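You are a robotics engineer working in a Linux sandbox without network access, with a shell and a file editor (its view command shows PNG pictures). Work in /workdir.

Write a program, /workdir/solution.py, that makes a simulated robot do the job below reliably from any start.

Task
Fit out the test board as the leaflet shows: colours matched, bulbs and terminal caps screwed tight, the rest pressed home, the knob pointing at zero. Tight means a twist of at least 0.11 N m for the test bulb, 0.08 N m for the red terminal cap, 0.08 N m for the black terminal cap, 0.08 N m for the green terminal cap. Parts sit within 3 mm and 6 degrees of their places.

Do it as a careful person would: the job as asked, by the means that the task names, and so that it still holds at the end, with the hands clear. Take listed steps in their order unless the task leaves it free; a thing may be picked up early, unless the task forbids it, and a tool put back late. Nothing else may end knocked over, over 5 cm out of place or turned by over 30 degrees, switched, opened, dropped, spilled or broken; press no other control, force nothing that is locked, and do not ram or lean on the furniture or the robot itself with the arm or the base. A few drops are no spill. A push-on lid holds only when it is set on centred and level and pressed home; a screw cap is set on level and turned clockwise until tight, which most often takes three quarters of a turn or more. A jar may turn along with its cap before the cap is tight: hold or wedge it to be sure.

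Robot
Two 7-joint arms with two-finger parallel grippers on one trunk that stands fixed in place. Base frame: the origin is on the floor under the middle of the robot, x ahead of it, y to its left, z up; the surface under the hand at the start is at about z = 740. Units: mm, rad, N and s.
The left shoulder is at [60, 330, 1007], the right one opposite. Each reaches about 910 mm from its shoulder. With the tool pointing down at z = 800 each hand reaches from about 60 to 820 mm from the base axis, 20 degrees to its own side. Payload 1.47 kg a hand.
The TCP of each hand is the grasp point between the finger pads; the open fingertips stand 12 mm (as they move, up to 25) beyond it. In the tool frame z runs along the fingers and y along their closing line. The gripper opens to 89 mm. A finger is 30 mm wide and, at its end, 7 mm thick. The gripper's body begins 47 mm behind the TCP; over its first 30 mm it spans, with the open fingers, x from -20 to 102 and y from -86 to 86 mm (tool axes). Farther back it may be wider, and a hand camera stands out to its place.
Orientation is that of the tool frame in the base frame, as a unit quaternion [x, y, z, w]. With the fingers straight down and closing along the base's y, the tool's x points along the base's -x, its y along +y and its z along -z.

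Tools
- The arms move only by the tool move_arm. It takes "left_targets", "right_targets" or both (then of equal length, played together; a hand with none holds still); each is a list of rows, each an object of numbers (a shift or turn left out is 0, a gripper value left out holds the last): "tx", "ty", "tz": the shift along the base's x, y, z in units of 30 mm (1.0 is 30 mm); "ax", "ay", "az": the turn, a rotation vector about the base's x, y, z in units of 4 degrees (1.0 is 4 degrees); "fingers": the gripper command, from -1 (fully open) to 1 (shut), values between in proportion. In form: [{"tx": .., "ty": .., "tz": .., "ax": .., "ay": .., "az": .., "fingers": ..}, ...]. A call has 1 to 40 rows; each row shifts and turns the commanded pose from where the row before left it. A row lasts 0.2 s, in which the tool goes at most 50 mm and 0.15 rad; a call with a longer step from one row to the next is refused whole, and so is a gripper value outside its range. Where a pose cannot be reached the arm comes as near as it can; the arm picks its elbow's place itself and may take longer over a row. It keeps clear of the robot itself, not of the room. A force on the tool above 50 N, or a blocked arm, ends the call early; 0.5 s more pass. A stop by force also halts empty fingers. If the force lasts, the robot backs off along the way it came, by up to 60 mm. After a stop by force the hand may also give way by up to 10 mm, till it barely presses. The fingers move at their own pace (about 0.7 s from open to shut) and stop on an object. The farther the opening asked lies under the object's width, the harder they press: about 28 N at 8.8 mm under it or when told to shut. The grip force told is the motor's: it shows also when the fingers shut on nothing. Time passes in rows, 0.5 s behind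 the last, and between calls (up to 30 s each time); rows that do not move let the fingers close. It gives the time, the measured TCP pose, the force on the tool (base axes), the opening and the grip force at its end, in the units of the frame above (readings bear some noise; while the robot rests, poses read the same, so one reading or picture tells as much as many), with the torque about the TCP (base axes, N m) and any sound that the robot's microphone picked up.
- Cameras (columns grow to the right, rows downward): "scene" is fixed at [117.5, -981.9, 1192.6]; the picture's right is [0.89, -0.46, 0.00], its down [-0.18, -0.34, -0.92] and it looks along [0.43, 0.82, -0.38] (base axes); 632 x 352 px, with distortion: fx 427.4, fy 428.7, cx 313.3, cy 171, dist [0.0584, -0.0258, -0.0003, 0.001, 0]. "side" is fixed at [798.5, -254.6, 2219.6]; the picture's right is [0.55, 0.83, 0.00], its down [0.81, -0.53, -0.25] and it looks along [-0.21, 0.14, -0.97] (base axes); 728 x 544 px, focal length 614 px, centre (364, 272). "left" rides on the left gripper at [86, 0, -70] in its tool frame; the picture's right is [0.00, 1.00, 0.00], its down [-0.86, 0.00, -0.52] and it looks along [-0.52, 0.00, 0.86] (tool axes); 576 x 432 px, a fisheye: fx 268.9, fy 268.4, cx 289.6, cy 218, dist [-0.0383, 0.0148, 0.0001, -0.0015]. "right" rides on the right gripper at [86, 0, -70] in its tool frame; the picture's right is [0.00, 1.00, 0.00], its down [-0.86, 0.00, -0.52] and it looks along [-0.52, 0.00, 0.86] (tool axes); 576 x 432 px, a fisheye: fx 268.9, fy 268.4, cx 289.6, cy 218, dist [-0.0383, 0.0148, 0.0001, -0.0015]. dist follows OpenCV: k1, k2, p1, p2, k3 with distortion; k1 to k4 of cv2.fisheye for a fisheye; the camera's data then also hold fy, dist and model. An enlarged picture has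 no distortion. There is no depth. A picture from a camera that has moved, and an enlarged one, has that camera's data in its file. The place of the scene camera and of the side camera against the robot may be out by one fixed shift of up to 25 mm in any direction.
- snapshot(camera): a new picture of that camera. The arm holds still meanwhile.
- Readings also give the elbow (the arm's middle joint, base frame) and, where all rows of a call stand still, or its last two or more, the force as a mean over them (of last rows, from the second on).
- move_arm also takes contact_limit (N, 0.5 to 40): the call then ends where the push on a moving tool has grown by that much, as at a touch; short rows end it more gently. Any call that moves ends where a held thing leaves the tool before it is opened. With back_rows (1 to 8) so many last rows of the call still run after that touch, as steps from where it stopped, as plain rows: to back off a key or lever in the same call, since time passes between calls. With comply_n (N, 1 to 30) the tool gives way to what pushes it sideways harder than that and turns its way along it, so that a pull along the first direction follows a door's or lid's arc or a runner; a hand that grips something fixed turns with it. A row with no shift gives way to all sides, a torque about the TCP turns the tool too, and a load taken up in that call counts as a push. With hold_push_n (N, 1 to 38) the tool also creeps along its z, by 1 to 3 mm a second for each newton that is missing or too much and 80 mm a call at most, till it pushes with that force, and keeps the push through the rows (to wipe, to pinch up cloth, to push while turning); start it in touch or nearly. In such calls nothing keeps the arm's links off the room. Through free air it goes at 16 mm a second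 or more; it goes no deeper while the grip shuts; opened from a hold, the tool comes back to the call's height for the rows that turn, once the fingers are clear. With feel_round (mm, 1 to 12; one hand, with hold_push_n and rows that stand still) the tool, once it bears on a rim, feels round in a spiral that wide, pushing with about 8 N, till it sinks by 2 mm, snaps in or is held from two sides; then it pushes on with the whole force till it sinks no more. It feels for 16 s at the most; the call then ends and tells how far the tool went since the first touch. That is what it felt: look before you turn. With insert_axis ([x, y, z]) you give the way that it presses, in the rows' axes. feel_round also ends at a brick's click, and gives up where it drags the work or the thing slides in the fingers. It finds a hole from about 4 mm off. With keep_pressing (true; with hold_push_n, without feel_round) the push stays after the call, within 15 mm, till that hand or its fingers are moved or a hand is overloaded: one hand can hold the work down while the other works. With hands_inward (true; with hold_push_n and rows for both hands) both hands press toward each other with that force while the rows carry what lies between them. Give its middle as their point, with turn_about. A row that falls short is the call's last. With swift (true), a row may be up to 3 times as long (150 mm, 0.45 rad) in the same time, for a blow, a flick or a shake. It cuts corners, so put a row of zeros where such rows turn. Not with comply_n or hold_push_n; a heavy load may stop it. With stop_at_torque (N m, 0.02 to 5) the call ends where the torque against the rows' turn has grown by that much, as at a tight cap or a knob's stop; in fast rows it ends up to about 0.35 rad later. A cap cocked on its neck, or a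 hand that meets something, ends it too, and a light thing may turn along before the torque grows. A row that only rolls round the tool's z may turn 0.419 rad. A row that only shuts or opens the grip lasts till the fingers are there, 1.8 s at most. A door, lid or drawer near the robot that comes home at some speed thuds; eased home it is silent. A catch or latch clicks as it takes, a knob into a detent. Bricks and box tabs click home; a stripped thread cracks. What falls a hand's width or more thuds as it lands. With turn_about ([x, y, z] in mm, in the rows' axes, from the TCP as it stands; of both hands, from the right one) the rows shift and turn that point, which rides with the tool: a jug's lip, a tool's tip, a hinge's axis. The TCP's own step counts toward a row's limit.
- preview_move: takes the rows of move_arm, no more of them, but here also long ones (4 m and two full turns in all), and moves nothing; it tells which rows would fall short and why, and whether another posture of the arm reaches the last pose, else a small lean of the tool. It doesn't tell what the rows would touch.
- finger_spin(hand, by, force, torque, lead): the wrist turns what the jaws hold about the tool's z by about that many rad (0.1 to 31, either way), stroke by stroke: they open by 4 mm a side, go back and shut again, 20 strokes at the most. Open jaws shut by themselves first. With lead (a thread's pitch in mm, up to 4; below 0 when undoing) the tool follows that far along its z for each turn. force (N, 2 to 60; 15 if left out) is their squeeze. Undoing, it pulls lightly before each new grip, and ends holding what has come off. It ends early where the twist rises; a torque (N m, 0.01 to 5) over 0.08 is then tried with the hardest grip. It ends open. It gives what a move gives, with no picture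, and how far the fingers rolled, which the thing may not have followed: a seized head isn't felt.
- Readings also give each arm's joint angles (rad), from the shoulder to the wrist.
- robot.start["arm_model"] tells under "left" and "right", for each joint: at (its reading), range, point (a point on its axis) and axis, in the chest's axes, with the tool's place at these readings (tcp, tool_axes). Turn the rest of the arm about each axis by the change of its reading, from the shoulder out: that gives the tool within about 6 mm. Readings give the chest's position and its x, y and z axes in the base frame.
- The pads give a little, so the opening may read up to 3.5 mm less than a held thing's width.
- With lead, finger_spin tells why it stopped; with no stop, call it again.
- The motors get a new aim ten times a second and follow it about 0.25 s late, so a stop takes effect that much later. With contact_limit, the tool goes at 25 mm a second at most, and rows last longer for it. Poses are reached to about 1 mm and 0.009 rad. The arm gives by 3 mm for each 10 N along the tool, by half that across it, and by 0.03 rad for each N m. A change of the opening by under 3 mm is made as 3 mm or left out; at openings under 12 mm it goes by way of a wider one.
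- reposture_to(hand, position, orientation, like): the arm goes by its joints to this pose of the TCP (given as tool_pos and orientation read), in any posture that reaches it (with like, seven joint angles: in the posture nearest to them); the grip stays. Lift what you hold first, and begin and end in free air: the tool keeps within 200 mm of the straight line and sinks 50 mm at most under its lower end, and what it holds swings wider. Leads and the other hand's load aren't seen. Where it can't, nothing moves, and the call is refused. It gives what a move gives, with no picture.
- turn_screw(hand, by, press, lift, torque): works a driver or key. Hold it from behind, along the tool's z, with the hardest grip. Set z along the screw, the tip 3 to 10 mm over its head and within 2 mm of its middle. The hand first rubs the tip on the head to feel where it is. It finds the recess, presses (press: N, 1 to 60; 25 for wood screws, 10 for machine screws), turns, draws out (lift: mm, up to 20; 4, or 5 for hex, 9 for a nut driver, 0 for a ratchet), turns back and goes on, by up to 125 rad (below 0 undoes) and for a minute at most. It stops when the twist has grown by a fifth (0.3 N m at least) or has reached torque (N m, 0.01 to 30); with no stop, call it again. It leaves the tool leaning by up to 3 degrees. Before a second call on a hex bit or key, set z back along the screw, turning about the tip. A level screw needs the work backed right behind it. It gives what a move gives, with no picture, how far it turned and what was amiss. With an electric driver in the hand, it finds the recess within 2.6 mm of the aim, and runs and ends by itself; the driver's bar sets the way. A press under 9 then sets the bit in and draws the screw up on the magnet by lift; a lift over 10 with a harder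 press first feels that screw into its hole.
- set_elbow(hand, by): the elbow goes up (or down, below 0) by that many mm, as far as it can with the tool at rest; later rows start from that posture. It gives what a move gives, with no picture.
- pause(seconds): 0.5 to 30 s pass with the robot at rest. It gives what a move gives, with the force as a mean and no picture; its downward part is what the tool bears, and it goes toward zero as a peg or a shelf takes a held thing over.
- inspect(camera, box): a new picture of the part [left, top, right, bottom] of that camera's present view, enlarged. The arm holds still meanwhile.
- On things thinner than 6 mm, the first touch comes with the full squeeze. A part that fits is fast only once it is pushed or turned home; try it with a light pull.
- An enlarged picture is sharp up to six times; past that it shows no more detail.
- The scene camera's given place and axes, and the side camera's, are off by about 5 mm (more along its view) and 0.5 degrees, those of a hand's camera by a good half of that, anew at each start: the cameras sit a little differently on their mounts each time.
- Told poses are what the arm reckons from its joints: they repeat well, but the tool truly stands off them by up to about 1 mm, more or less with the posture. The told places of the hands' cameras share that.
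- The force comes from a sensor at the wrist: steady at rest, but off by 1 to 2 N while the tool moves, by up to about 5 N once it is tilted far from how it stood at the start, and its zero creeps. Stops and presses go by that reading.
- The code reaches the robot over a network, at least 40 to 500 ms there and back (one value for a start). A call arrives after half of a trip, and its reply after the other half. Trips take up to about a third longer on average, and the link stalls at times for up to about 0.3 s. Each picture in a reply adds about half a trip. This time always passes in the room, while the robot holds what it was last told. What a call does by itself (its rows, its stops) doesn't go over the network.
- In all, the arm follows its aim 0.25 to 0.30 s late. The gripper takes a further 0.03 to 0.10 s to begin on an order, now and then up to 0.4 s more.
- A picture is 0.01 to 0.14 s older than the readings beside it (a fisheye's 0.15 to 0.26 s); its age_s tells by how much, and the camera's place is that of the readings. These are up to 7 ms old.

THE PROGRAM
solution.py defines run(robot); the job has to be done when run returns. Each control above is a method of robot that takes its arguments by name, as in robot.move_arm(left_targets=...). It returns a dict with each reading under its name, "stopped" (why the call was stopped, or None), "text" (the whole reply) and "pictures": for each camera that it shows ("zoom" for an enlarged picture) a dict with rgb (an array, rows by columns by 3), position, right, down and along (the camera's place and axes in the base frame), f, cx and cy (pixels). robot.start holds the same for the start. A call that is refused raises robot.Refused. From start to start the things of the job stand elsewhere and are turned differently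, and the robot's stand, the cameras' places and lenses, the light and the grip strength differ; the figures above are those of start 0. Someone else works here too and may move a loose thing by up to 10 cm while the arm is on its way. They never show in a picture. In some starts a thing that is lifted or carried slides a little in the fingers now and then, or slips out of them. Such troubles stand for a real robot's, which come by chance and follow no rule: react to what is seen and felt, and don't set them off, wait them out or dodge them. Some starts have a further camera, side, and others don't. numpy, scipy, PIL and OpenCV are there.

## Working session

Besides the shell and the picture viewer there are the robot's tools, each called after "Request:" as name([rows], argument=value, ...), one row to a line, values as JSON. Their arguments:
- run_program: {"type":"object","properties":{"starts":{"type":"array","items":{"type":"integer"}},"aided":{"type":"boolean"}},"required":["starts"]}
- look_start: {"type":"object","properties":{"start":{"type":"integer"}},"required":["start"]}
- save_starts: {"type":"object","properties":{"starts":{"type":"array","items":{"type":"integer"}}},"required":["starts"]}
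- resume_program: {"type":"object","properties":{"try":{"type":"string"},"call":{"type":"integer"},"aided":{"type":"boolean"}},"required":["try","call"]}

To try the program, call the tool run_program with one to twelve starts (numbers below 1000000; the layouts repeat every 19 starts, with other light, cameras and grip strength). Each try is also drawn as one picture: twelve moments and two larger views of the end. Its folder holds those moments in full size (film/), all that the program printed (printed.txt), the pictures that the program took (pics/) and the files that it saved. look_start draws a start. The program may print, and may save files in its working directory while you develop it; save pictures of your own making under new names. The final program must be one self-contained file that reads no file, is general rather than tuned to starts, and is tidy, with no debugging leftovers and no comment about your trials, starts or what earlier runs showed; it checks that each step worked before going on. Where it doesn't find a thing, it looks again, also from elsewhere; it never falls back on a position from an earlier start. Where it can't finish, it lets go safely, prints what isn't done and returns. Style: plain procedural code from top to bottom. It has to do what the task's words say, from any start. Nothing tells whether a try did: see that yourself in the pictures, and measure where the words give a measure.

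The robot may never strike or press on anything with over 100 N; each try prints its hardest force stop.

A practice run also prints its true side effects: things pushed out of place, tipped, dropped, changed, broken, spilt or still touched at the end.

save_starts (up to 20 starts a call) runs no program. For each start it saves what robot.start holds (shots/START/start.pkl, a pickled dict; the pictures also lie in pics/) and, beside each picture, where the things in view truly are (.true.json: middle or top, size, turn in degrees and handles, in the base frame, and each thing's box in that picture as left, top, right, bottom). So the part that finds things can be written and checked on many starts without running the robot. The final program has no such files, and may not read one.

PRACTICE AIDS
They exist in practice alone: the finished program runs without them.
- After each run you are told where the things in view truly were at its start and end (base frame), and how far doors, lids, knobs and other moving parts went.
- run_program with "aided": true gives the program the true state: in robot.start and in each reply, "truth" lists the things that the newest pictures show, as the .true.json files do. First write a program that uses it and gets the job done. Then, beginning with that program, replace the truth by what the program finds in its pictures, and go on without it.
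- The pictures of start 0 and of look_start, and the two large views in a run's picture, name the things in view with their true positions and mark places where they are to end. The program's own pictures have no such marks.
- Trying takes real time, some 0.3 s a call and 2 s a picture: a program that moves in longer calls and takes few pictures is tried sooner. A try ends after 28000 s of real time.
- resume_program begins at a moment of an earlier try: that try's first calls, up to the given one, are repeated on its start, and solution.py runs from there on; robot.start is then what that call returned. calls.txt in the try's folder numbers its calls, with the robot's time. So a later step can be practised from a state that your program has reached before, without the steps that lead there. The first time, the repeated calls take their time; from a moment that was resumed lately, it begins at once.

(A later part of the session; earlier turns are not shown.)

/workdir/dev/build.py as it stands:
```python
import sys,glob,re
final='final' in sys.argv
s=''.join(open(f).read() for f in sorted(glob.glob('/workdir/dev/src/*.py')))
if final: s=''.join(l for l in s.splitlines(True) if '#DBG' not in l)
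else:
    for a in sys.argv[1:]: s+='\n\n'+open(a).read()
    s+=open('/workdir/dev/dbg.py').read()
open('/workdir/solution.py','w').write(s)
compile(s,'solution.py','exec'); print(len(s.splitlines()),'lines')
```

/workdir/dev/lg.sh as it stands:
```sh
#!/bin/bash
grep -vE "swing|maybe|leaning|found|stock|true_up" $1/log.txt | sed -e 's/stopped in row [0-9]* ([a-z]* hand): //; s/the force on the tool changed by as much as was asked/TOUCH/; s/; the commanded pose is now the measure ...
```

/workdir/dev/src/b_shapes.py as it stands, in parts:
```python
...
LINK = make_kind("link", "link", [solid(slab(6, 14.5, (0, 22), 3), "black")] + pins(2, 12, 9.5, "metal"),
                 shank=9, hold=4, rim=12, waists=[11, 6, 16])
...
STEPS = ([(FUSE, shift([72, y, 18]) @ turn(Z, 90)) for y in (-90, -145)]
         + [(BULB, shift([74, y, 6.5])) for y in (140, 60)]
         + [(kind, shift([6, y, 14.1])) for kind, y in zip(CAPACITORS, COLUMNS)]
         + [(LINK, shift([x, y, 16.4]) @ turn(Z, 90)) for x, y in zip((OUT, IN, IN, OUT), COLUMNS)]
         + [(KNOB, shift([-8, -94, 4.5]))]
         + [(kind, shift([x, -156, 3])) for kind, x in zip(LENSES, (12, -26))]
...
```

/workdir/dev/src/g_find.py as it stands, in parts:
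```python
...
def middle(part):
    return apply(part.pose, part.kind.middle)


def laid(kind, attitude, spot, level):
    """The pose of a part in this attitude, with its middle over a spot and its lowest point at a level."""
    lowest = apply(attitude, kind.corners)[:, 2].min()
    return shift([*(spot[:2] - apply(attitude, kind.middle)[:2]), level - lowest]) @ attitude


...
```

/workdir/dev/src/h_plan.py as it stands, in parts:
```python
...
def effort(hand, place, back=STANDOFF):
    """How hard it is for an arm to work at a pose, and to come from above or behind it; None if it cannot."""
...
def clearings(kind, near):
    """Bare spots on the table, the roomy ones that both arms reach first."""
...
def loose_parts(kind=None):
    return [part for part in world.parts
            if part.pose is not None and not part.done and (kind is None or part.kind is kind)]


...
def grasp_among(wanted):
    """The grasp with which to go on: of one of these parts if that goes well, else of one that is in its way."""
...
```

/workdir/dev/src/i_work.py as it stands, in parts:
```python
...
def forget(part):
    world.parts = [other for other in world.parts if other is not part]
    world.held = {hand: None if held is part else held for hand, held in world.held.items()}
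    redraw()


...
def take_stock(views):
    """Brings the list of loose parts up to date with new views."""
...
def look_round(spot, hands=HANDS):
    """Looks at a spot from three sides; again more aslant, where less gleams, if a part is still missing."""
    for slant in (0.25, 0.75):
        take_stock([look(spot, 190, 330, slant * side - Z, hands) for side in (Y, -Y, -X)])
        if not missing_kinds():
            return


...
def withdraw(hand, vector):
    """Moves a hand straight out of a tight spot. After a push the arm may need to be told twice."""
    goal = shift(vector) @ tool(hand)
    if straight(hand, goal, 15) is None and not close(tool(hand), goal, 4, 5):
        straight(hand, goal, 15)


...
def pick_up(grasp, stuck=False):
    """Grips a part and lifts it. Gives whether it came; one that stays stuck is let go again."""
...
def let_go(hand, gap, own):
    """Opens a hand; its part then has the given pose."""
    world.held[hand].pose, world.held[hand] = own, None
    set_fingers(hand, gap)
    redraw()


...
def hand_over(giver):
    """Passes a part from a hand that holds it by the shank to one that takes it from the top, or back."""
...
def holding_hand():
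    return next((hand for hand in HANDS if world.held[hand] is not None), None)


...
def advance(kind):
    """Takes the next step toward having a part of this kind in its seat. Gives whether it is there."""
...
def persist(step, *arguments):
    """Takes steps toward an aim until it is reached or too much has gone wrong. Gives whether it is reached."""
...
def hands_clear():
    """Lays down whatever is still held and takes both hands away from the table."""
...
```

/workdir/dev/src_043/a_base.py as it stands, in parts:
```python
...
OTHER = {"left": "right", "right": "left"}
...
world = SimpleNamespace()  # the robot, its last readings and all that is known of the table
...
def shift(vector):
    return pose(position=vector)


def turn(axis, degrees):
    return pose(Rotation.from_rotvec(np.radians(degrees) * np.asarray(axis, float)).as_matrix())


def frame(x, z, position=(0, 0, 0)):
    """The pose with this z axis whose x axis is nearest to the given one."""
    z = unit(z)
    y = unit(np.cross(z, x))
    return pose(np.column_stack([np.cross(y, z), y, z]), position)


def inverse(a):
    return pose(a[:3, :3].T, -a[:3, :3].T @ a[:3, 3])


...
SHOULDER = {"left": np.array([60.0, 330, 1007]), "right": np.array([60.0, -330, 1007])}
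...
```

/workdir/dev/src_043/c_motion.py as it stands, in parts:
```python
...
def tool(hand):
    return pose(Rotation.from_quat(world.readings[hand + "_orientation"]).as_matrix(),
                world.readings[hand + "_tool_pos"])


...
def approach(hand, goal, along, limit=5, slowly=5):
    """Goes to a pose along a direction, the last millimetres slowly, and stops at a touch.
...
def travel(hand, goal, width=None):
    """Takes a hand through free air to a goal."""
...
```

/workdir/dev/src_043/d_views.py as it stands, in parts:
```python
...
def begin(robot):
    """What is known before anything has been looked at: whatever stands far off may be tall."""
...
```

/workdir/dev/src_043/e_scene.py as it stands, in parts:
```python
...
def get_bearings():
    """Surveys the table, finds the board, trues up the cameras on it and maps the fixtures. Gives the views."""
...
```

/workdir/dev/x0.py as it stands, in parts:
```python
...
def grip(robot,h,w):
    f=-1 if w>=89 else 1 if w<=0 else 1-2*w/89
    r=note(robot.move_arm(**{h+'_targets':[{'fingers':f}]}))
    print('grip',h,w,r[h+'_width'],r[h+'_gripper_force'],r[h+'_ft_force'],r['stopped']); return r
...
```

```bash
cd /workdir; bash dev/lg.sh runs/046_start315 | grep -vE "pins|bore|examine|cl5" | cut -c1-170 | head -70; cat dev/src/g_find.py
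```

```text
[52 1599] table 344.00 1048.00 -606.00 594.00 leaflet [ 813.82 -264. 831.95 136. ] racks [array([564., 332., 280., 160.]), array([ 659., -334., 74., 120.])]
[79 1648] table 344.00 1042.00 -602.00 594.00 leaflet [ 809.63 -262. 829.11 152. ] racks [array([564., 331., 280., 162.]), array([ 655., -333., 74., 122.])]
[79 1648] DRAG link left [543.5 3.72 778.48] [-100. 0. 0.] [ 0. 0. -1.]
[83 1687] left {cl3} [549.9 0.8 808.2] F [1.3, 0.1, -0.1] w 0.00 TOUCH
[84 1696] left {push4} [455.5 0.8 796. ] F [4.5, 1.0, 4.4] w 0.00 
[85 1697] left {push4} [452.8 1. 795.9] F [4.5, 0.6, 5.0] w 0.00 
[86 1699] SETBACK the link had to be dragged free 
[93 1705] DRAG link left [524.65 1.73 778.31] [-75. 0. 0.] [ 0. 0. -1.]
[96 1731] left {cl3} [530.4 0.1 808.1] F [1.7, 0.1, 0.6] w 0.00 TOUCH
[97 1738] left {push4} [458. -0.8 796. ] F [4.1, 1.2, 3.5] w 0.00 
[98 1740] SETBACK the link had to be dragged free 
[105 1747] PICK link right rough [505.01 0.5 787.73] cost 16.93 z [-0.03 -0.26 -0.97] w 33.69 47.69
[109 1774] hover link fit 0.58 0.25 moved [-1.67 -0.17 0.02] [-0.01 -0. 3.86]
[109 1774] SETBACK the link is not where it was 
[172 1866] table 344.00 1010.00 -602.00 594.00 leaflet [ 808.24 -264. 827.83 152. ] racks [array([565., 331., 282., 162.]), array([ 654., -334., 76., 120.])]
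[172 1866] PICK link right rough [502.17 -0.03 785.26] cost 25.58 z [ 0.22 -0.28 -0.93] w 33.75 47.75
[176 1891] hover link fit 0.65 0.33 moved [ 2.33 1.45 -0. ] [ -0.13 0.02 -10.82]
[176 1891] SETBACK the link is not where it was 
[239 1984] table 344.00 1042.00 -604.00 594.00 leaflet [ 809.04 -260. 827.65 152. ] racks [array([565., 331., 282., 162.]), array([ 655., -334., 78., 120.])]
[239 1984] DRAG link left [502.17 0.62 778.56] [-50. 0. 0.] [ 0. 0. -1.]
[242 2016] left {cl3} [508.7 -0.9 808.2] F [1.7, 0.3, -0.8] w 0.00 TOUCH
[243 2021] left {push4} [457.9 -0.8 808. ] F [3.1, 0.8, 3.2] w 0.00 
[244 2024] SETBACK the link had to be dragged free 
[251 2030] PICK link left carry [473.48 -0.8 778.15] cost 34.89 z [-0. 0. -1.] w 34.00 48.00
[254 2036] hover link fit 0.88 1.06 moved [ 0.37 1.11 -0.01] [ 0.1 0.12 -0.15]
[258 2044] grip link left 1 fit 1.24 foot moved [-0.01 0. -0.63] turned [-0. -0.51 -0. ] 
[258 2044] PUT link left [403.5 -8.33 746.35] z [ 0. 0. -1.]
[260 2046] grip link left 1 fit 0.99 foot moved [-0.22 -0. 0.33] turned [-0. -4.42 -0. ] 
[261 2051] left {cl4} [406.2 -4.2 766.7] F [1.9, 0.2, -0.6] w 34.10 TOUCH
[263 2054] PICK link left side [406. -4. 746.35] cost 8.99 z [ 0. 0. -1.] w 29.00 47.00
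[266 2058] hover link fit 0.88 1.57 moved [ 1.74 0.24 -0.01] [-0.16 0.12 0.42]
[269 2066] PASS link left side
[274 2074] grip link left 2 fit 1.05 foot moved [ 1.48 -0.1 -1.19] turned [-0.02 0.28 0.03] 
[280 2083] grip link right 2 fit 1.23 foot moved [-0. 0.04 0.21] turned [-0.04 0.61 -0.1 ] 
[280 2083] SET link right [495.98 -24.63 788.75] cost 0.19
[283 2088] grip link right 1 fit 1.06 foot moved [-0.09 0. -0.23] turned [-0. 0.06 -0. ] 
[284 2092] over [-0.18 -0.21 14.87]
[285 2093] sink 2.50 [ 0.02 -0.21 15.57] F [-0.1 0.2 0. ] []
[286 2094] sink 2.50 [ 0.32 -0.01 12.97] F [0.8 0.3 1. ] []
[287 2095] sink 2.50 [ 0.12 -0.11 10.27] F [ 2.7 0.9 -0.2] []
[288 2096] sink 2.50 [ 0.22 -0.11 8.37] F [3.1 0.7 0.5] []
[289 2098] sink 2.50 [ 0.32 -0.21 5.97] F [2.9 0.9 0.9] []
[290 2099] sink 2.50 [ 0.32 -0.21 3.77] F [2.9 1.1 0.9] []
[291 2100] sink 2.50 [0.32 0.09 3.47] F [ 1.4 -0.9 4.8] []
[292 2101] sink 4.00 [ 0.12 -0.11 3.47] F [ 0.9 -0.1 10.6] []
[293 2102] sink 2.89 [ 0.12 -0.11 3.37] F [ 0.6 -0.7 15. ] []
[294 2104] eased [ 0.42 -0.31 3.57] F [1. 2.2 0.2] []
[295 2104] grip link right 1 fit 0.96 foot moved [-0.83 0. -0.15] turned [ 0. -1.37 0. ] 
[295 2104] sits 1.07 (np.float64(0.46670997138216574), np.float64(0.35341394755102323))
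[299 2112] right {cl4} [496.7 -24.3 836.3] F [0.0, 1.2, 1.4] w 0.00 TOUCH
[299 2112] touch at 0.79 []
[300 2113] sink 4.00 [-0.4 -0.2 4.69] F [0.8 0.6 4.6] []
[301 2114] sink 4.00 [0. 0. 4.59] F [-0.8 -0.5 10.9] []
[302 2115] sink 4.00 [0.1 0. 4.59] F [-0.7 -0.3 16.1] []
[303 2116] sink 4.00 [0.1 0. 4.49] F [-0.8 -1.2 21.6] []
[304 2118] sink 4.00 [-0.2 -0.2 4.29] F [-0.6 -1.2 26.9] []
[305 2119] right {pushnp.float64(34.900000000000006)} [496.5 -24.6 835. ] F [-1.0, -0.7, 33.9] w 0.00 heard: snap
[305 2119] sink 4.00 [-0.2 -0.3 3.49] F [-1. -1.9 32.5] ['snap']
[306 2120] eased [-0.6 -0.7 3.59] F [-0.2 -0.7 2.1] ['snap']
[309 2123] seated link 1.48 [ 0.89 -0.07 0.19] [ 0.03 0.41 -0.08]


# ---------------------------------------------------------------- finding the loose parts

PATCH_STEP = 1.25
GOOD_FIT = 1.05


def cast_onto(view, points, level):
    """Where points appear on a level plane as seen from a view's camera."""
    camera = eye(view)[:3, 3]
    rays = points - camera
    return camera[:2] + rays[:, :2] * (camera[2] - level) / np.maximum(-rays[:, 2:], 15)


def shows(view, point, radius):
    """Whether a view takes in all that lies within a radius of a point."""
    pixels = project(view, point + radius * np.array([X, Y, -X, -Y]))
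    return bool(((pixels > 0) & (pixels < view.rgb.shape[1::-1])).all())


def on_board(spot):
    return spot[2] > world.board[2, 3]


def evidence(view, spot, reach, known, sought):
    """The colours round a spot, seen from above, and where they tell nothing: off the table and at known bodies.

    For a spot on the board, only those of its bodies count that have the colour that is sought.
    """
    half = int((reach + 95) / PATCH_STEP)
    corner, shape = spot[:2] - half * PATCH_STEP, (2 * half + 1,) * 2
    rgb = overhead(view, view.rgb, corner, shape, PATCH_STEP, spot[2])
    usable = np.zeros(shape, np.uint8)
    paint(usable, (cast_onto(view, world.table_top, spot[2]) - corner)[:, ::-1] / PATCH_STEP, 1)
    bodies = [body for colour, body in world.clutter if colour == sought or not on_board(spot)]
    for hand, (place, width) in view.hands.items():
        bodies += [apply(place, body.points) for body in finger_solids(width) + PALM * (hand != view.hand)]
    for body in bodies + [apply(part.pose, part.kind.corners) for part in known]:
        paint(usable, (cast_onto(view, body, spot[2]) - corner)[:, ::-1] / PATCH_STEP, 0)
    usable = np.float32(cv2.erode(usable, np.ones((3, 3))) * np.isfinite(rgb[..., 0]))
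    tone, doubt = tones(view, np.nan_to_num(rgb)), int(on_board(spot))

    @lru_cache(None)
    def like(colour):
        return np.float32(np.maximum((1 + doubt) * likeness(tone, colour) - doubt, -1) * usable)

    return SimpleNamespace(view=view, corner=corner, level=spot[2], usable=usable, colour=like)


def match(kind, place, patches_seen, reach):
    """Slides a part's silhouettes over the patches. Gives the best pose, its score in square mm of
    matching colour, that score's share of the area in view, and the share of the area that is in view."""
    count = int(reach / PATCH_STEP)
    score, layers = np.zeros((2 * count + 1,) * 2, np.float32), []
    for patch in patches_seen:
        outlines = [(cast_onto(patch.view, apply(place, body.points), patch.level) - patch.corner) / PATCH_STEP
                    for body in kind.solids]
        low = np.maximum(np.vstack(outlines).min(0).astype(int), count)
        high = np.minimum(np.vstack(outlines).max(0).astype(int) + 2, len(patch.usable) - count)
        if (high - low).min() < 2:
            continue
        masks = {body.colour: np.zeros(high - low, np.float32) for body in kind.solids}
        for body, points in zip(kind.solids, outlines):
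            paint(masks[body.colour], (points - low)[:, ::-1], 1)
        window = np.s_[low[0] - count:high[0] + count, low[1] - count:high[1] + count]
        for colour, mask in masks.items():
            colours = patch.colour(colour)[window]
            if colour != kind.colour:
                mask, colours = mask * (1 - masks[kind.colour]), np.maximum(colours, -0.3)
            score += cv2.matchTemplate(colours, mask, cv2.TM_CCORR)
            layers.append((patch.usable[window], mask))
    i, j = np.unravel_index(score.argmax(), score.shape)
    in_view = sum((usable[i:i + len(mask), j:j + mask.shape[1]] * mask).sum() for usable, mask in layers)
    return SimpleNamespace(kind=kind, pose=shift(PATCH_STEP * np.array([i - count, j - count, 0])) @ place,
                           score=score.max() * PATCH_STEP ** 2 / len(patches_seen), share=score.max() / (in_view + 1),
                           in_view=in_view / (sum(mask.sum() for _, mask in layers) + 1))


def middle(part):
    return apply(part.pose, part.kind.middle)


def laid(kind, attitude, spot, level):
    """The pose of a part in this attitude, with its middle over a spot and its lowest point at a level."""
    lowest = apply(attitude, kind.corners)[:, 2].min()
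    return shift([*(spot[:2] - apply(attitude, kind.middle)[:2]), level - lowest]) @ attitude


def rack_distance(spot):
    """How far a spot lies outside the nearest rack; below 0 within it."""
    return min((-cv2.pointPolygonTest(np.float32(rack[::2, :2]), spot[:2].tolist(), True) for rack in world.racks),
               default=np.inf)


def levels_at(spot):
    """The heights over the table at which a part may rest at a spot."""
    if on_board(spot):
        return [BOARD_HEIGHT, BOARD_HEIGHT + 13]
    return [0] * bool(rack_distance(spot) > -25) + [RACK_HEIGHT] * bool(rack_distance(spot) < 10)


def usual_poses(kind, spot):
    """The ways in which a part mostly stands or lies at a spot."""
    if kind.small:
        ways = [(np.eye(4), level) for level in levels_at(spot)]
    else:
        rolls = (0, 90) if kind.family == "capacitor" else (0,)
        ways = [(turn(Z, yaw) @ turn(Y, tilt) @ turn(Z, roll), level)
                for yaw, tilt, roll, level in product(range(0, 360, 15), kind.rests, rolls, levels_at(spot))]
        if not on_board(spot) and rack_distance(spot) < (45 if kind.family == "capacitor" else 15):
            yaws = (0,) if kind.round else range(0, 180, 15)
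            ways += [(turn(Z, yaw), 4.5 if kind is BULB else RACK_HEIGHT + kind.bottom) for yaw in yaws]
    return [laid(kind, attitude, spot, world.table + level) for attitude, level in ways]


def tumbled_poses(kind, spot):
    """Poses of all attitudes at a spot, in coarse steps."""
    steps = product(range(0, 360, 30), range(0, 181, 30), (0,) if kind.round else (0, 45, 90, 135), levels_at(spot))
    return [laid(kind, turn(Z, yaw) @ turn(Y, tilt) @ turn(Z, roll), spot, world.table + level)
            for yaw, tilt, roll, level in steps if 0 < tilt < 180 or yaw < (1 if kind.round else 45)]


def level_axes(part):
    """Axes through a part's middle: z up, x along the part if it lies."""
    return frame(part.pose[:3, 2] if abs(part.pose[2, 2]) < 0.9 else part.pose[:3, 0], Z, middle(part))


def settle(part, views, spread=(2, 2, 0.3, 0.5, 0.5, 6)):
    """A part's pose fitted to the views, and how well it fits."""
    kind, sights, axes = part.kind, [(view, np.eye(4)) for view in views], level_axes(part)
    place, fit = refine(kind, part.pose, sights, axes, spread)
    if kind.family == "capacitor":
        return refine(kind, find_pins(kind, place, views), sights, axes, (0.5, 0.5, 0.2, 0.5, 0.5, 1))
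    if kind.small and (kind.family != "lens" or abs(place[2, 2]) > 0.95):
        place = find_bore(kind, place, views)
    return aim_pointer(place, views[0]) if kind is KNOB and place[2, 2] > 0.7 and views else place, fit


def examine(part, views):
    """Settles a part as it is, and also in those other ways to rest that look much alike."""
    kind, corners, options = part.kind, apply(part.pose, part.kind.corners), [settle(part, views)]
    if kind is LINK:
        reverse = settle(SimpleNamespace(kind=kind, pose=end_for_end(kind, part.pose)), views)
        return reverse if reverse[1] > options[0][1] + 0.15 else options[0]
    if not kind.small or options[0][1] < 0.3 or not any(in_plain_view(corners, view).mean() > 0.9 for view in views):
        return options[0]
    for tilt in kind.rests:
        for yaw in range(0, 360, 24 if 0 < tilt < 180 else 360):
            place = laid(kind, turn(Z, yaw) @ turn(Y, tilt), middle(part), corners[:, 2].min())
            place, fit = settle(SimpleNamespace(kind=kind, pose=place), views)
            options.append((place, fit - 0.07))
    log("      examine", kind.name, np.array([fit for _, fit in options]))  #DBG
    merits = [fit + 0.3 * np.mean([np.clip(bore_score(kind, place, view), 0, 1) for view in views])
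              for place, fit in options]
    return settle(SimpleNamespace(kind=kind, pose=options[np.argmax(merits)][0]), views)


def plausibility(part):
    """1 for a part that rests on something; less if it hovers, pierces the table or is sunk into something."""
    points, body = apply(part.pose, part.kind.points), apply(part.pose, part.kind.solids[0].points)
    sunk = np.mean(body[:, 2] < world.fixtures[cells(body)] - 2.5) + 0.5 * (points[:, 2].min() < world.table - 3)
    return max(1 - sunk, 0.1) * (0.8 if free(points - 3 * Z, 2) else 1)


def check_leaning(part, views):
    """Takes a part as leaning on something if that fits the views clearly better."""
    if len(views) > 1 and not part.kind.small:
        place, fit = settle(part, views, (3, 3, 4, 8, 10, 4))
        tilt = np.degrees(np.linalg.norm((place - part.pose)[:3, 2] if part.kind.round else twist(part.pose, place)))
        log("    leaning", part.kind.name, part.fit, fit, float(tilt), place[:3, 3] - part.pose[:3, 3])  #DBG
        sound = plausibility(SimpleNamespace(kind=part.kind, pose=place)) > 0.7 * plausibility(part)
        if sound and fit > part.fit + (0.08 if tilt > 3 else 0.25):
            part.pose, part.fit = place, fit


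def views_of(views, spot, radius, most=3):
    """The views that show a spot most nearly from above."""
    showing = [view for view in views if shows(view, spot, radius)] or [view for view in views if shows(view, spot, 0)]
    return sorted(showing, key=lambda view: -unit(eye(view)[:3, 3] - spot)[2])[:most]


def gather(views, spot, reach, known, colour):
    return [evidence(view, spot, reach, known, colour) for view in views_of(views, spot, 30)]


def matches(kinds, poses, views, spot, reach, known):
    """Kinds and poses whose silhouettes match the colours round a spot, those that explain most first."""
    patches_seen, found = gather(views, spot, reach, known, kinds[0].colour), []
    near = (slice(int(85 / PATCH_STEP), -int(85 / PATCH_STEP)),) * 2
    if sum(np.maximum(patch.colour(kinds[0].colour)[near], 0).sum() for patch in patches_seen) > 40 * len(patches_seen):
        for kind in kinds:
            rough = [match(kind, place, patches_seen, reach) for place in poses(kind, spot)]
            found += [match(kind, f.pose, patches_seen, 5) for f in sorted(rough, key=lambda f: -f.score)[:16]]
    return sorted((f for f in found if f.share > 0.35 and f.in_view > 0.35 and f.score > 90
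                   and all(np.linalg.norm(middle(f) - middle(part)) > 15 for part in known)), key=lambda f: -f.score)


def polish(found, patches_seen):
    """A match turned and lifted in ever finer steps for as long as its silhouettes match better."""
    for size in (1, 1, 0.5, 0.5):
        for change in size * np.diag([0, 0, 5, 12, 12, 12])[2:]:
            axes = level_axes(found)
            guesses = [axes @ small_move(way * change) @ inverse(axes) @ found.pose for way in (1, -1)]
            found = max(found, *(match(found.kind, place, patches_seen, 4) for place in guesses), key=lambda f: f.score)
    return found


def alike(first, second):
    """Whether two matches are of the same kind and in much the same attitude."""
    return (first.kind is second.kind and first.pose[:3, 2] @ second.pose[:3, 2] > 0.85
            and (first.kind.round or abs(first.pose[:3, 0] @ second.pose[:3, 0]) > 0.6))


def rivals(found):
    """The best few matches that differ from each other, of those that explain much the same as the first."""
    distinct = []
    for f in found:
        if (f.score > 0.65 * found[0].score and not any(alike(f, other) for other in distinct)
                and np.linalg.norm((middle(f) - middle(found[0]))[:2]) < found[0].kind.radius):
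            distinct.append(f)
    return distinct[:5]


def explanations(kinds, views, spot, reach, known):
    """What the largest thing round a spot may be, as kinds with poses, the likeliest first.

    Tumbled poses are tried where no usual one fits well, and have to fit better.
    """
    found = matches(kinds, usual_poses, views, spot, reach, known)
    if found:
        spot, reach = np.r_[middle(found[0])[:2], spot[2]], found[0].kind.radius
        found = rivals(matches(kinds, usual_poses, views, spot, reach, known))
    for f in found:
        f.pose, f.fit = examine(f, views_of(views, middle(f), f.kind.radius))
    for f in sorted(found, key=lambda f: -f.fit * np.sqrt(f.score))[:1]:
        check_leaning(f, views_of(views, middle(f), f.kind.radius))
    if all(f.fit < GOOD_FIT for f in found) and len(views_of(views, spot, 30)) > 1:
        for f in rivals(matches(kinds, tumbled_poses, views, spot, reach, known)):
            f = polish(f, gather(views, np.r_[middle(f)[:2], spot[2]], 20, known, f.kind.colour))
            for spread in ((2, 2, 3, 8, 8, 8), (1, 1, 1.5, 4, 4, 4)):
                f.pose, f.fit = settle(f, views_of(views, middle(f), f.kind.radius), spread)
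            f.fit -= 0.15
            f.tumbled = True  #DBG
            found.append(f)
    for f in found:
        f.merit = f.fit * plausibility(f) * np.sqrt(f.score / max(other.score for other in found))
        log("    maybe", "T" * hasattr(f, "tumbled"), f.kind.name, middle(f), "axis", f.pose[:3, 2], "score", float(f.score), float(f.share), float(f.in_view), "fit", f.fit, "pl", float(plausibility(f)), "merit", float(f.merit))  #DBG
    return sorted(found, key=lambda f: -f.merit)


def spots_of(views, colour):
    """Where the views show a colour on the open table: spots, each with how far the colour reaches round it."""
    open_table = footprint(world.table_top) & (world.fixtures < world.table + RACK_HEIGHT + 1)
    images = [likeness(tones(view, view.rgb), colour) for view in views]
    mask = np.any([mosaic(views, images, world.table + level) > 0.2 for level in (10, 30, 55)], axis=0)
    for patch in patches(opened(~opened(~mask, 3) & open_table, 4), 90):
        tiles = np.maximum(np.ceil(np.ptp(patch, axis=0) / 80), 1)
        tile_of = np.minimum((patch - patch.min(0)) // (np.ptp(patch, axis=0) / tiles + 0.01), tiles - 1) @ [100, 1]
        for points in (patch[tile_of == tile] for tile in np.unique(tile_of)):
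            yield np.r_[(points.min(0) + points.max(0)) / 2, world.table + 12], np.ptp(points, axis=0).max() / 2 + 4


def detect(views, kinds, known):
    """The parts of these kinds, each kind as often as it is listed, that the views show besides the known ones.

    The board is searched only for what is not found on the table.
    """
    things, chosen = [], []
    board_spots = [(apply(world.board, [x, y, 12]), 64) for x in (-57, 57) for y in (-123, 0, 123)]
    for colour in sorted({kind.colour for kind in kinds}):
        wanted = [kind for kind in kinds if kind.colour == colour]
        sorts = [kind for kind in KINDS if any(kind is k for k in wanted)]
        for spot, reach in [*spots_of(views, colour), *board_spots]:
            for _ in range(3):
                if on_board(spot) and sum(t[0].kind.colour == colour and t[0].fit > 0.7 for t in things) >= len(wanted):
                    break
                thing = explanations(sorts, views, spot, reach, known + [thing[0] for thing in things])
                if not thing or thing[0].fit < (0.52 if on_board(spot) else 0.45):
                    break
                things.append(thing)
    worth, best = np.zeros((len(things), len(kinds))), {}
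    for (row, thing), (column, kind) in product(enumerate(things), enumerate(kinds)):
        best[row, column] = next((part for part in thing if part.kind is kind and part.fit > 0.45), None)
        if best[row, column] is not None:
            worth[row, column] = best[row, column].merit * np.sqrt(max(part.share for part in thing))
    for part in filter(None, (best[pair] for pair in zip(*linear_sum_assignment(-worth)))):
        chosen.append(SimpleNamespace(kind=part.kind, pose=part.pose, fit=part.fit, grip={}, done=False, setbacks=0))
        log("  found", part.kind.name, middle(part), "axis", part.pose[:3, 2], "share", float(part.share), "fit", part.fit)  #DBG
    return chosen
```

```bash
cd /workdir; cat > dev/e11.py <<'E'
_presented = presented
TRICK = [False]


def presented(giver):
    return _presented(giver) @ turn(Z, 90 * TRICK[0])


def stand(hand):
    part = world.held[hand]
    for spot in clearings(LINK, tool(hand)[:3, 3]):
        own = laid(LINK, frame([*(spot - SHOULDER[hand][:2]), 0], -Z) @ part.grip[hand], spot, world.table)
        place = own @ inverse(part.grip[hand])
        if effort(hand, place) is not None:
            break
    travel(hand, shift(55 * Z) @ place)
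    approach(hand, shift(-2 * Z) @ place, -Z, limit=4, slowly=7)
    let_go(hand, 30, own)
    withdraw(hand, 60 * Z)
    forget(part)
    look_round(own[:3, 3])
    return own[:3, 3]


def run(robot):
    begin(robot)
    take_stock(get_bearings())
    world.steps = STEPS[8:]
    for _ in range(3):
        for _ in range(12):
            hand = holding_hand()
            if hand and world.held[hand].use == "axial" and world.held[hand].kind is LINK:
                break
            with suppress(Setback):
                advance(LINK)
        with suppress(Setback):
            TRICK[0] = True
            hand_over(hand)
            TRICK[0] = False
            spot = stand(OTHER[hand])
            part = min(loose_parts(LINK), key=lambda p: np.linalg.norm(middle(p) - spot))
            pick_up(grasp_among([part]))
        TRICK[0] = False
        if not persist(advance, world.steps[0][0]):
            world.not_done.append(world.steps[0][0].name)
        world.steps.pop(0)
    hands_clear()
    print(world.not_done)
E
python3 dev/build.py dev/e11.py
```

```text
2495 lines
```

Request:
run_program(starts=[0,3])

```text
start 0: the program ran to its end; ended at 809 s after 373 calls; force stops 0; side effects: none; picture: runs/047_start0/film.png
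truly, at the start (base frame, mm): test bulb middle [682.0, 314.0, 759.0], turned 134.0 degrees; test bulb middle [727.0, 92.0, 759.0], turned 22.0 degrees; fuse carrier middle [353.0, -230.0, 752.0], turned 28.0 degrees; fuse carrier middle [809.0, -402.0, 752.0], turned -63.0 degrees; black capacitor middle [352.0, 219.0, 752.0], turned 66.0 degrees; shorting link middle [377.0, -90.0, 746.0], turned 131.0 degrees; yellow capacitor middle [750.0, 236.0, 753.0], turned -98.0 degrees; shorting link middle [383.0, 406.0, 746.0], turned 158.0 degrees; blue capacitor middle [312.0, 41.0, 755.0], turned 123.0 degrees; shorting link middle [584.0, 431.0, 746.0], turned 65.0 degrees; red capacitor middle [533.0, 172.0, 756.0], turned 55.0 degrees; shorting link middle [512.0, 399.0, 746.0], turned 169.0 degrees; regulator knob middle [403.0, -356.0, 749.0], turned -16.0 degrees; orange lens middle [678.0, -295.0, 748.0], turned -98.0 degrees; green lens middle [505.0, -600.0, 748.0], turned -159.0 degrees; red terminal cap middle [533.0, -312.0, 749.0], turned 167.0 degrees
truly, at the end (base frame, mm): test bulb middle [682.0, 314.0, 759.0], turned 134.0 degrees; test bulb middle [727.0, 92.0, 759.0], turned 22.0 degrees; fuse carrier middle [353.0, -230.0, 752.0], turned 28.0 degrees; fuse carrier middle [809.0, -402.0, 752.0], turned -63.0 degrees; black capacitor middle [352.0, 219.0, 752.0], turned 66.0 degrees; shorting link middle [466.0, 37.0, 793.0], turned -90.0 degrees; yellow capacitor middle [750.0, 236.0, 753.0], turned -98.0 degrees; shorting link middle [383.0, 406.0, 746.0], turned 158.0 degrees; blue capacitor middle [312.0, 41.0, 755.0], turned 123.0 degrees; shorting link middle [447.0, 93.0, 793.0], turned -90.0 degrees; red capacitor middle [533.0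, 172.0, 756.0], turned 55.0 degrees; shorting link middle [467.0, -19.0, 793.0], turned -90.0 degrees; regulator knob middle [403.0, -356.0, 749.0], turned -16.0 degrees; orange lens middle [678.0, -295.0, 748.0], turned -98.0 degrees; green lens middle [505.0, -600.0, 748.0], turned -159.0 degrees; red terminal cap middle [533.0, -312.0, 749.0], turned 167.0 degrees
Setback: the link did not go in
Setback: the link did not go in
[]
cpu 66

start 3: the program ran to its end; ended at 577 s after 328 calls; force stops 0; side effects: none; picture: runs/047_start3/film.png
truly, at the start (base frame, mm): test bulb middle [729.0, 316.0, 759.0], turned -168.0 degrees; test bulb middle [610.0, 185.0, 782.0], turned -90.0 degrees; fuse carrier middle [427.0, -464.0, 752.0], turned 122.0 degrees; fuse carrier middle [593.0, -575.0, 752.0], turned -87.0 degrees; black capacitor middle [461.0, 410.0, 752.0], turned 97.0 degrees; shorting link middle [746.0, 179.0, 746.0], turned 119.0 degrees; yellow capacitor middle [327.0, 50.0, 753.0], turned 143.0 degrees; shorting link middle [579.0, 339.0, 746.0], turned 112.0 degrees; blue capacitor middle [463.0, 107.0, 755.0], turned -89.0 degrees; shorting link middle [371.0, 385.0, 746.0], turned -159.0 degrees; red capacitor middle [321.0, 257.0, 756.0], turned 27.0 degrees; shorting link middle [334.0, 146.0, 746.0], turned -152.0 degrees; regulator knob middle [504.0, -447.0, 749.0], turned -100.0 degrees; orange lens middle [380.0, -372.0, 748.0], turned -155.0 degrees; green lens middle [376.0, -334.0, 748.0], turned 146.0 degrees; red terminal cap middle [347.0, -285.0, 749.0], turned 33.0 degrees
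truly, at the end (base frame, mm): test bulb middle [729.0, 316.0, 759.0], turned -168.0 degrees; test bulb middle [610.0, 185.0, 782.0], turned -90.0 degrees; fuse carrier middle [427.0, -464.0, 752.0], turned 122.0 degrees; fuse carrier middle [593.0, -575.0, 752.0], turned -87.0 degrees; black capacitor middle [461.0, 410.0, 752.0], turned 97.0 degrees; shorting link middle [467.0, -69.0, 793.0], turned -90.0 degrees; yellow capacitor middle [327.0, 50.0, 753.0], turned 143.0 degrees; shorting link middle [447.0, 43.0, 793.0], turned -90.0 degrees; blue capacitor middle [463.0, 107.0, 755.0], turned -89.0 degrees; shorting link middle [371.0, 385.0, 746.0], turned -159.0 degrees; red capacitor middle [321.0, 257.0, 756.0], turned 27.0 degrees; shorting link middle [467.0, -13.0, 793.0], turned -90.0 degrees; regulator knob middle [504.0, -447.0, 749.0], turned -100.0 degrees; orange lens middle [380.0, -372.0, 748.0], turned -155.0 degrees; green lens middle [376.0, -334.0, 748.0], turned 146.0 degrees; red terminal cap middle [347.0, -285.0, 749.0], turned 33.0 degrees
[]
cpu 57
```

```bash
cd /workdir; bash dev/lg.sh runs/047_start0 | grep -vE "pins|bore|examine|cl5|sink|eased|table" | cut -c1-150 | head -90; echo; bash dev/lg.sh runs/047_start3 | grep -E "PICK|felt|sits|SET " | cut -c1-150 
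```

```text
[70 137] PICK link left side [583.58 431.87 746.27] cost 8.96 z [ 0. -0. -1.] w 29.00 47.00
[73 173] hover link fit 1.40 1.57 moved [-0.62 -1.03 -0.07] [ 0.11 -0.11 -0.08]
[76 182] PASS link left side
[81 190] grip link left 2 fit 0.96 foot moved [ 0.34 -0.08 -0.24] turned [ 0.04 -0.92 -0.09] 
[87 203] grip link right 2 fit 1.17 foot moved [ 0.13 -0.08 0.1 ] turned [0.15 0.68 0.02] 
[87 203] PASS link right axial
[92 211] grip link right 2 fit 0.73 foot moved [0.03 0.12 0.05] turned [0.08 0.19 0.07] 
[98 224] grip link left 2 fit 0.64 foot moved [ 0.22 -0.14 -0.05] turned [-0.03 -0.99 0.37] 
[101 236] left {cl4} [371.2 -13.1 775.8] F [-0.4, 0.2, 0.3] w 12.10 TOUCH
[110 251] PICK link left side [364.12 -4.63 755.61] cost 7.66 z [ 0.01 -0. -1. ] w 12.00 30.00
[113 259] hover link fit 0.98 1.26 moved [-0.39 0.01 -0.28] [-0.03 -0.01 0.79]
[116 269] PASS link left side
[121 277] grip link left 2 fit 0.69 foot moved [0.29 0.36 0.34] turned [ 0.13 -0.52 0.52] 
[127 289] grip link right 2 fit 0.92 foot moved [-0.5 0.06 0.15] turned [ 0.07 -0.39 -0.1 ] 
[127 289] SET link right [447.23 93.74 788.58] cost 0.17
[130 299] grip link right 1 fit 0.90 foot moved [ 0.57 0. -1.22] turned [-0. 1.37 -0. ] 
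[131 303] over [-0.51 0.24 15.46]
[142 319] grip link right 1 fit 0.90 foot moved [-3.94 -0. 1.14] turned [-0. -6.26 0. ] SLID
[142 319] sits -0.28 (np.float64(2.5936650096501146), np.float64(6.191106631895748))
[146 329] right {cl4} [447.8 94.4 836.4] F [-0.3, 0.0, 0.4] w 0.00 TOUCH
[146 329] touch at 1.07 []
[152 339] right {pushnp.float64(34.5)} [447.1 93.2 835. ] F [-3.1, -2.9, 32.6] w 0.00 heard: snap
[156 345] seated link 1.68 [-0.36 0.25 -0.24] [-0.15 -0.21 0.21]
[156 345] PICK link right side [377.08 -89.07 746.38] cost 9.39 z [-0. 0. -1.] w 29.00 47.00
[159 351] hover link fit 1.25 1.50 moved [ 0.83 -1.04 -0.35] [ 0.26 0.44 -0.46]
[162 361] PASS link right side
[167 372] grip link right 2 fit 0.94 foot moved [ 0.38 -0.05 0.25] turned [-0.05 -0.99 0.23] 
[173 385] grip link left 2 fit 1.00 foot moved [ 0.31 -0.01 0.03] turned [ 0.01 0.36 -0.06] 
[173 385] PASS link left axial
[181 400] grip link left 2 fit 0.94 foot moved [-0.23 -0.07 1.24] turned [-0.3 0.95 -0.33] 
[187 413] grip link right 2 fit 0.51 foot moved [-0.15 0.26 0.47] turned [-0.2 -0.43 0.19] 
[190 427] right {cl4} [371.4 -9.3 775.4] F [-0.6, 0.4, 0.3] w 12.10 TOUCH
[199 441] PICK link right side [362.79 -17.29 755.56] cost 7.64 z [ 0. 0.01 -1. ] w 12.00 30.00
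[202 449] hover link fit 0.84 1.22 moved [ 0.1 -0.46 -0.02] [-0.04 0.02 -0.32]
[205 458] PASS link right side
[210 466] grip link right 2 fit 0.62 foot moved [-0.72 0.05 0.53] turned [ 0.28 -0.24 0.04] 
[216 479] grip link left 2 fit 0.78 foot moved [ 0.16 -0.02 -0.01] turned [-0.24 0.38 -0.24] 
[216 479] SET link left [466.22 37.74 788.58] cost 0.13
[219 488] grip link left 1 fit 0.92 foot moved [-0.03 0. 0. ] turned [0. 0.76 0. ] 
[220 492] over [-0.03 -0.22 15.08]
[230 507] grip link left 1 fit 0.80 foot moved [-7.28 0. 2.15] turned [ 0. -13.42 -0. ] SLID
[230 507] sits -0.75 (np.float64(4.293235601352737), np.float64(13.497873110565369))
[231 510] SETBACK the link did not go in 
[236 517] grip link left 2 fit 0.92 foot moved [ 7.66 -0.27 -2.92] turned [-0.33 13.4 0.05] SLID
[236 517] SET link left [466.22 37.74 788.58] cost 0.13
[239 524] grip link left 1 fit 0.93 foot moved [-0.16 0. 0.15] turned [0. 0.45 0. ] 
[240 528] over [-0.53 0. 15.24]
[250 543] grip link left 1 fit 0.99 foot moved [-4.41 0. 1.72] turned [ 0. -7.25 -0. ] SLID
[250 543] sits 0.66 (np.float64(2.366597152791075), np.float64(7.113986659818092))
[254 553] left {cl4} [465.8 37.9 835.5] F [-0.2, -0.1, 0.5] w 0.00 TOUCH
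[254 553] touch at 0.17 []
[259 561] left {} [465.6 38.2 834. ] F [-1.1, 1.4, 27.2] w 0.00 heard: snap
[263 566] seated link 1.58 [-0.35 -0.31 -0.46] [ 0.33 -0.2 -0.03]
[263 566] PICK link left side [511.48 399.75 746.53] cost 14.09 z [-0. 0. -1.] w 29.00 41.00
[266 572] hover link fit 1.31 1.60 moved [ 0.67 -0.55 -0.02] [ 0.01 0.16 -0.06]
[269 582] PASS link left side
[273 588] grip link left 2 fit 0.94 foot moved [ 0.61 -0.05 -0.64] turned [-0.02 0.3 -0.16] 
[279 601] grip link right 2 fit 1.16 foot moved [-0.25 -0.04 -0.06] turned [ 0.04 -0.25 0.02] 
[279 601] PASS link right axial
[284 609] grip link right 2 fit 0.75 foot moved [-0.23 -0.18 -0.18] turned [ 0.21 -0.95 0.11] 
[290 622] grip link left 2 fit 0.63 foot moved [ 0.82 -0.02 -0.06] turned [-0.03 -0.66 0.46] 
[293 634] left {cl4} [371.8 -12.8 776.3] F [-0.3, -0.1, -0.1] w 12.10 TOUCH
[302 648] PICK link left side [364.13 -3.98 754.57] cost 7.52 z [ 0. 0.01 -1. ] w 12.00 30.00
[305 656] hover link fit 0.97 1.33 moved [-0.75 0.34 -0.11] [-0.07 0.1 0.16]
[308 666] PASS link left side
[313 674] grip link left 2 fit 0.61 foot moved [ 0.96 0.03 -0.81] turned [-0. 0.81 -0.02] 
[319 687] grip link right 2 fit 0.90 foot moved [-0.55 0.04 0.14] turned [ 0.2 -0.52 -0.06] 
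[319 687] SET link right [466.2 -18.26 788.58] cost 0.14
[322 696] grip link right 1 fit 1.07 foot moved [-2. -0. 0.31] turned [ 0. -3.17 0. ] SLID
[323 700] over [-0.49 0.14 15.2 ]
[329 726] right {push10, feel2} [464.8 -18.5 839.2] F [0.7, 1.2, 5.7] w 12.10 went: [-0.5, -0.4, -0.2]
[329 726] felt [ 0.11 -0.46 11.5 ] []
[330 726] grip link right 1 fit 1.04 foot moved [ 1.43 -0. -0.42] turned [-0. 2.94 -0. ] 
[330 726] sits 11.52 (np.float64(0.4983895297179664), np.float64(1.0801390781564104))
[332 730] SETBACK the link did not go in 
[341 744] grip link right 2 fit 1.16 foot moved [ 3.27 -0.05 -0.63] turned [0.03 3.34 0.21] SLID
[341 744] SET link right [466.2 -18.26 788.58] cost 0.14
[348 758] grip link right 1 fit 0.91 foot moved [-4.45 0. 0.93] turned [ 0. -6.57 0. ] SLID
[349 763] over [ 0.26 -0.33 14.53]
[355 781] right {push10, feel3} [462.4 -18.2 827.4] F [-1.0, 0.0, 0.3] w 12.10 went: [-0.5, 0.1, -11.7] | SANK
[355 781] felt [-0.54 -0.13 -0.57] []
[356 781] grip link right 1 fit 0.81 foot moved [-0.25 0. -0.75] turned [ 0. -0.46 0. ] 
[356 781] sits -0.65 (np.float64(1.749577955565883), np.float64(1.7936890729521011))
[360 791] right {cl4} [466.4 -18.1 836.2] F [-0.7, -0.1, -0.1] w 0.00 TOUCH
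[360 791] touch at 0.87 []
[365 800] right {} [466. -18.6 834.9] F [-1.9, -0.9, 27.6] w 0.00 heard: snap
[369 805] seated link 1.56 [-0.34 0.31 -0.53] [-0.17 -0.09 0.15]

[69 106] PICK link left side [578.71 338.43 745.64] cost 9.13 z [ 0. 0. -1.] w 29.00 47.00
[109 203] PICK link left side [364.42 -19.06 754.31] cost 7.45 z [-0.01 0.01 -1. ] w 12.00 30.00
[126 236] SET link right [447.32 42.96 787.91] cost 0.15
[140 259] sits 1.78 (np.float64(0.1694354069094488), np.float64(0.32304753827457455))
[153 277] PICK link right side [333.21 145.44 745.86] cost 9.69 z [-0. -0. -1.] w 29.00 47.00
[198 358] PICK link right side [364.18 -73.62 755.68] cost 7.92 z [ 0. 0.02 -1. ] w 12.00 30.00
[216 394] SET link left [466.41 -13. 787.91] cost 0.14
[230 418] sits 1.79 (np.float64(0.6657457213083788), np.float64(0.11837398860597993))
[242 435] PICK link left side [745.85 177.84 745.61] cost 9.84 z [-0. -0. -1.] w 29.00 47.00
[282 503] PICK link left side [364.25 -18.92 754.68] cost 7.37 z [ 0. -0. -1.] w 12.00 30.00
[299 535] SET link right [466.51 -69. 787.91] cost 0.12
[313 557] sits 0.13 (np.float64(2.0344917095574795), np.float64(5.006173095004257))
```

```bash
cd /workdir; python3 dev/build.py final; python3 dev/lint.py; python3 dev/build.py; rm -rf dev/src_048; cp -r dev/src dev/src_048
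```

```text
2353 lines
unused top: ['run']
twice: []
shadows in travel {'misses'}
attrs never read: set()
2354 lines; longest 120 over 120: 0
724 # Bounds of log(red / green), log(green / blue) and log brightness.
741     red, green, blue = np.moveaxis(np.log(rgb[..., :3] + np.float32(4)), -1, 0)
2445 lines
```

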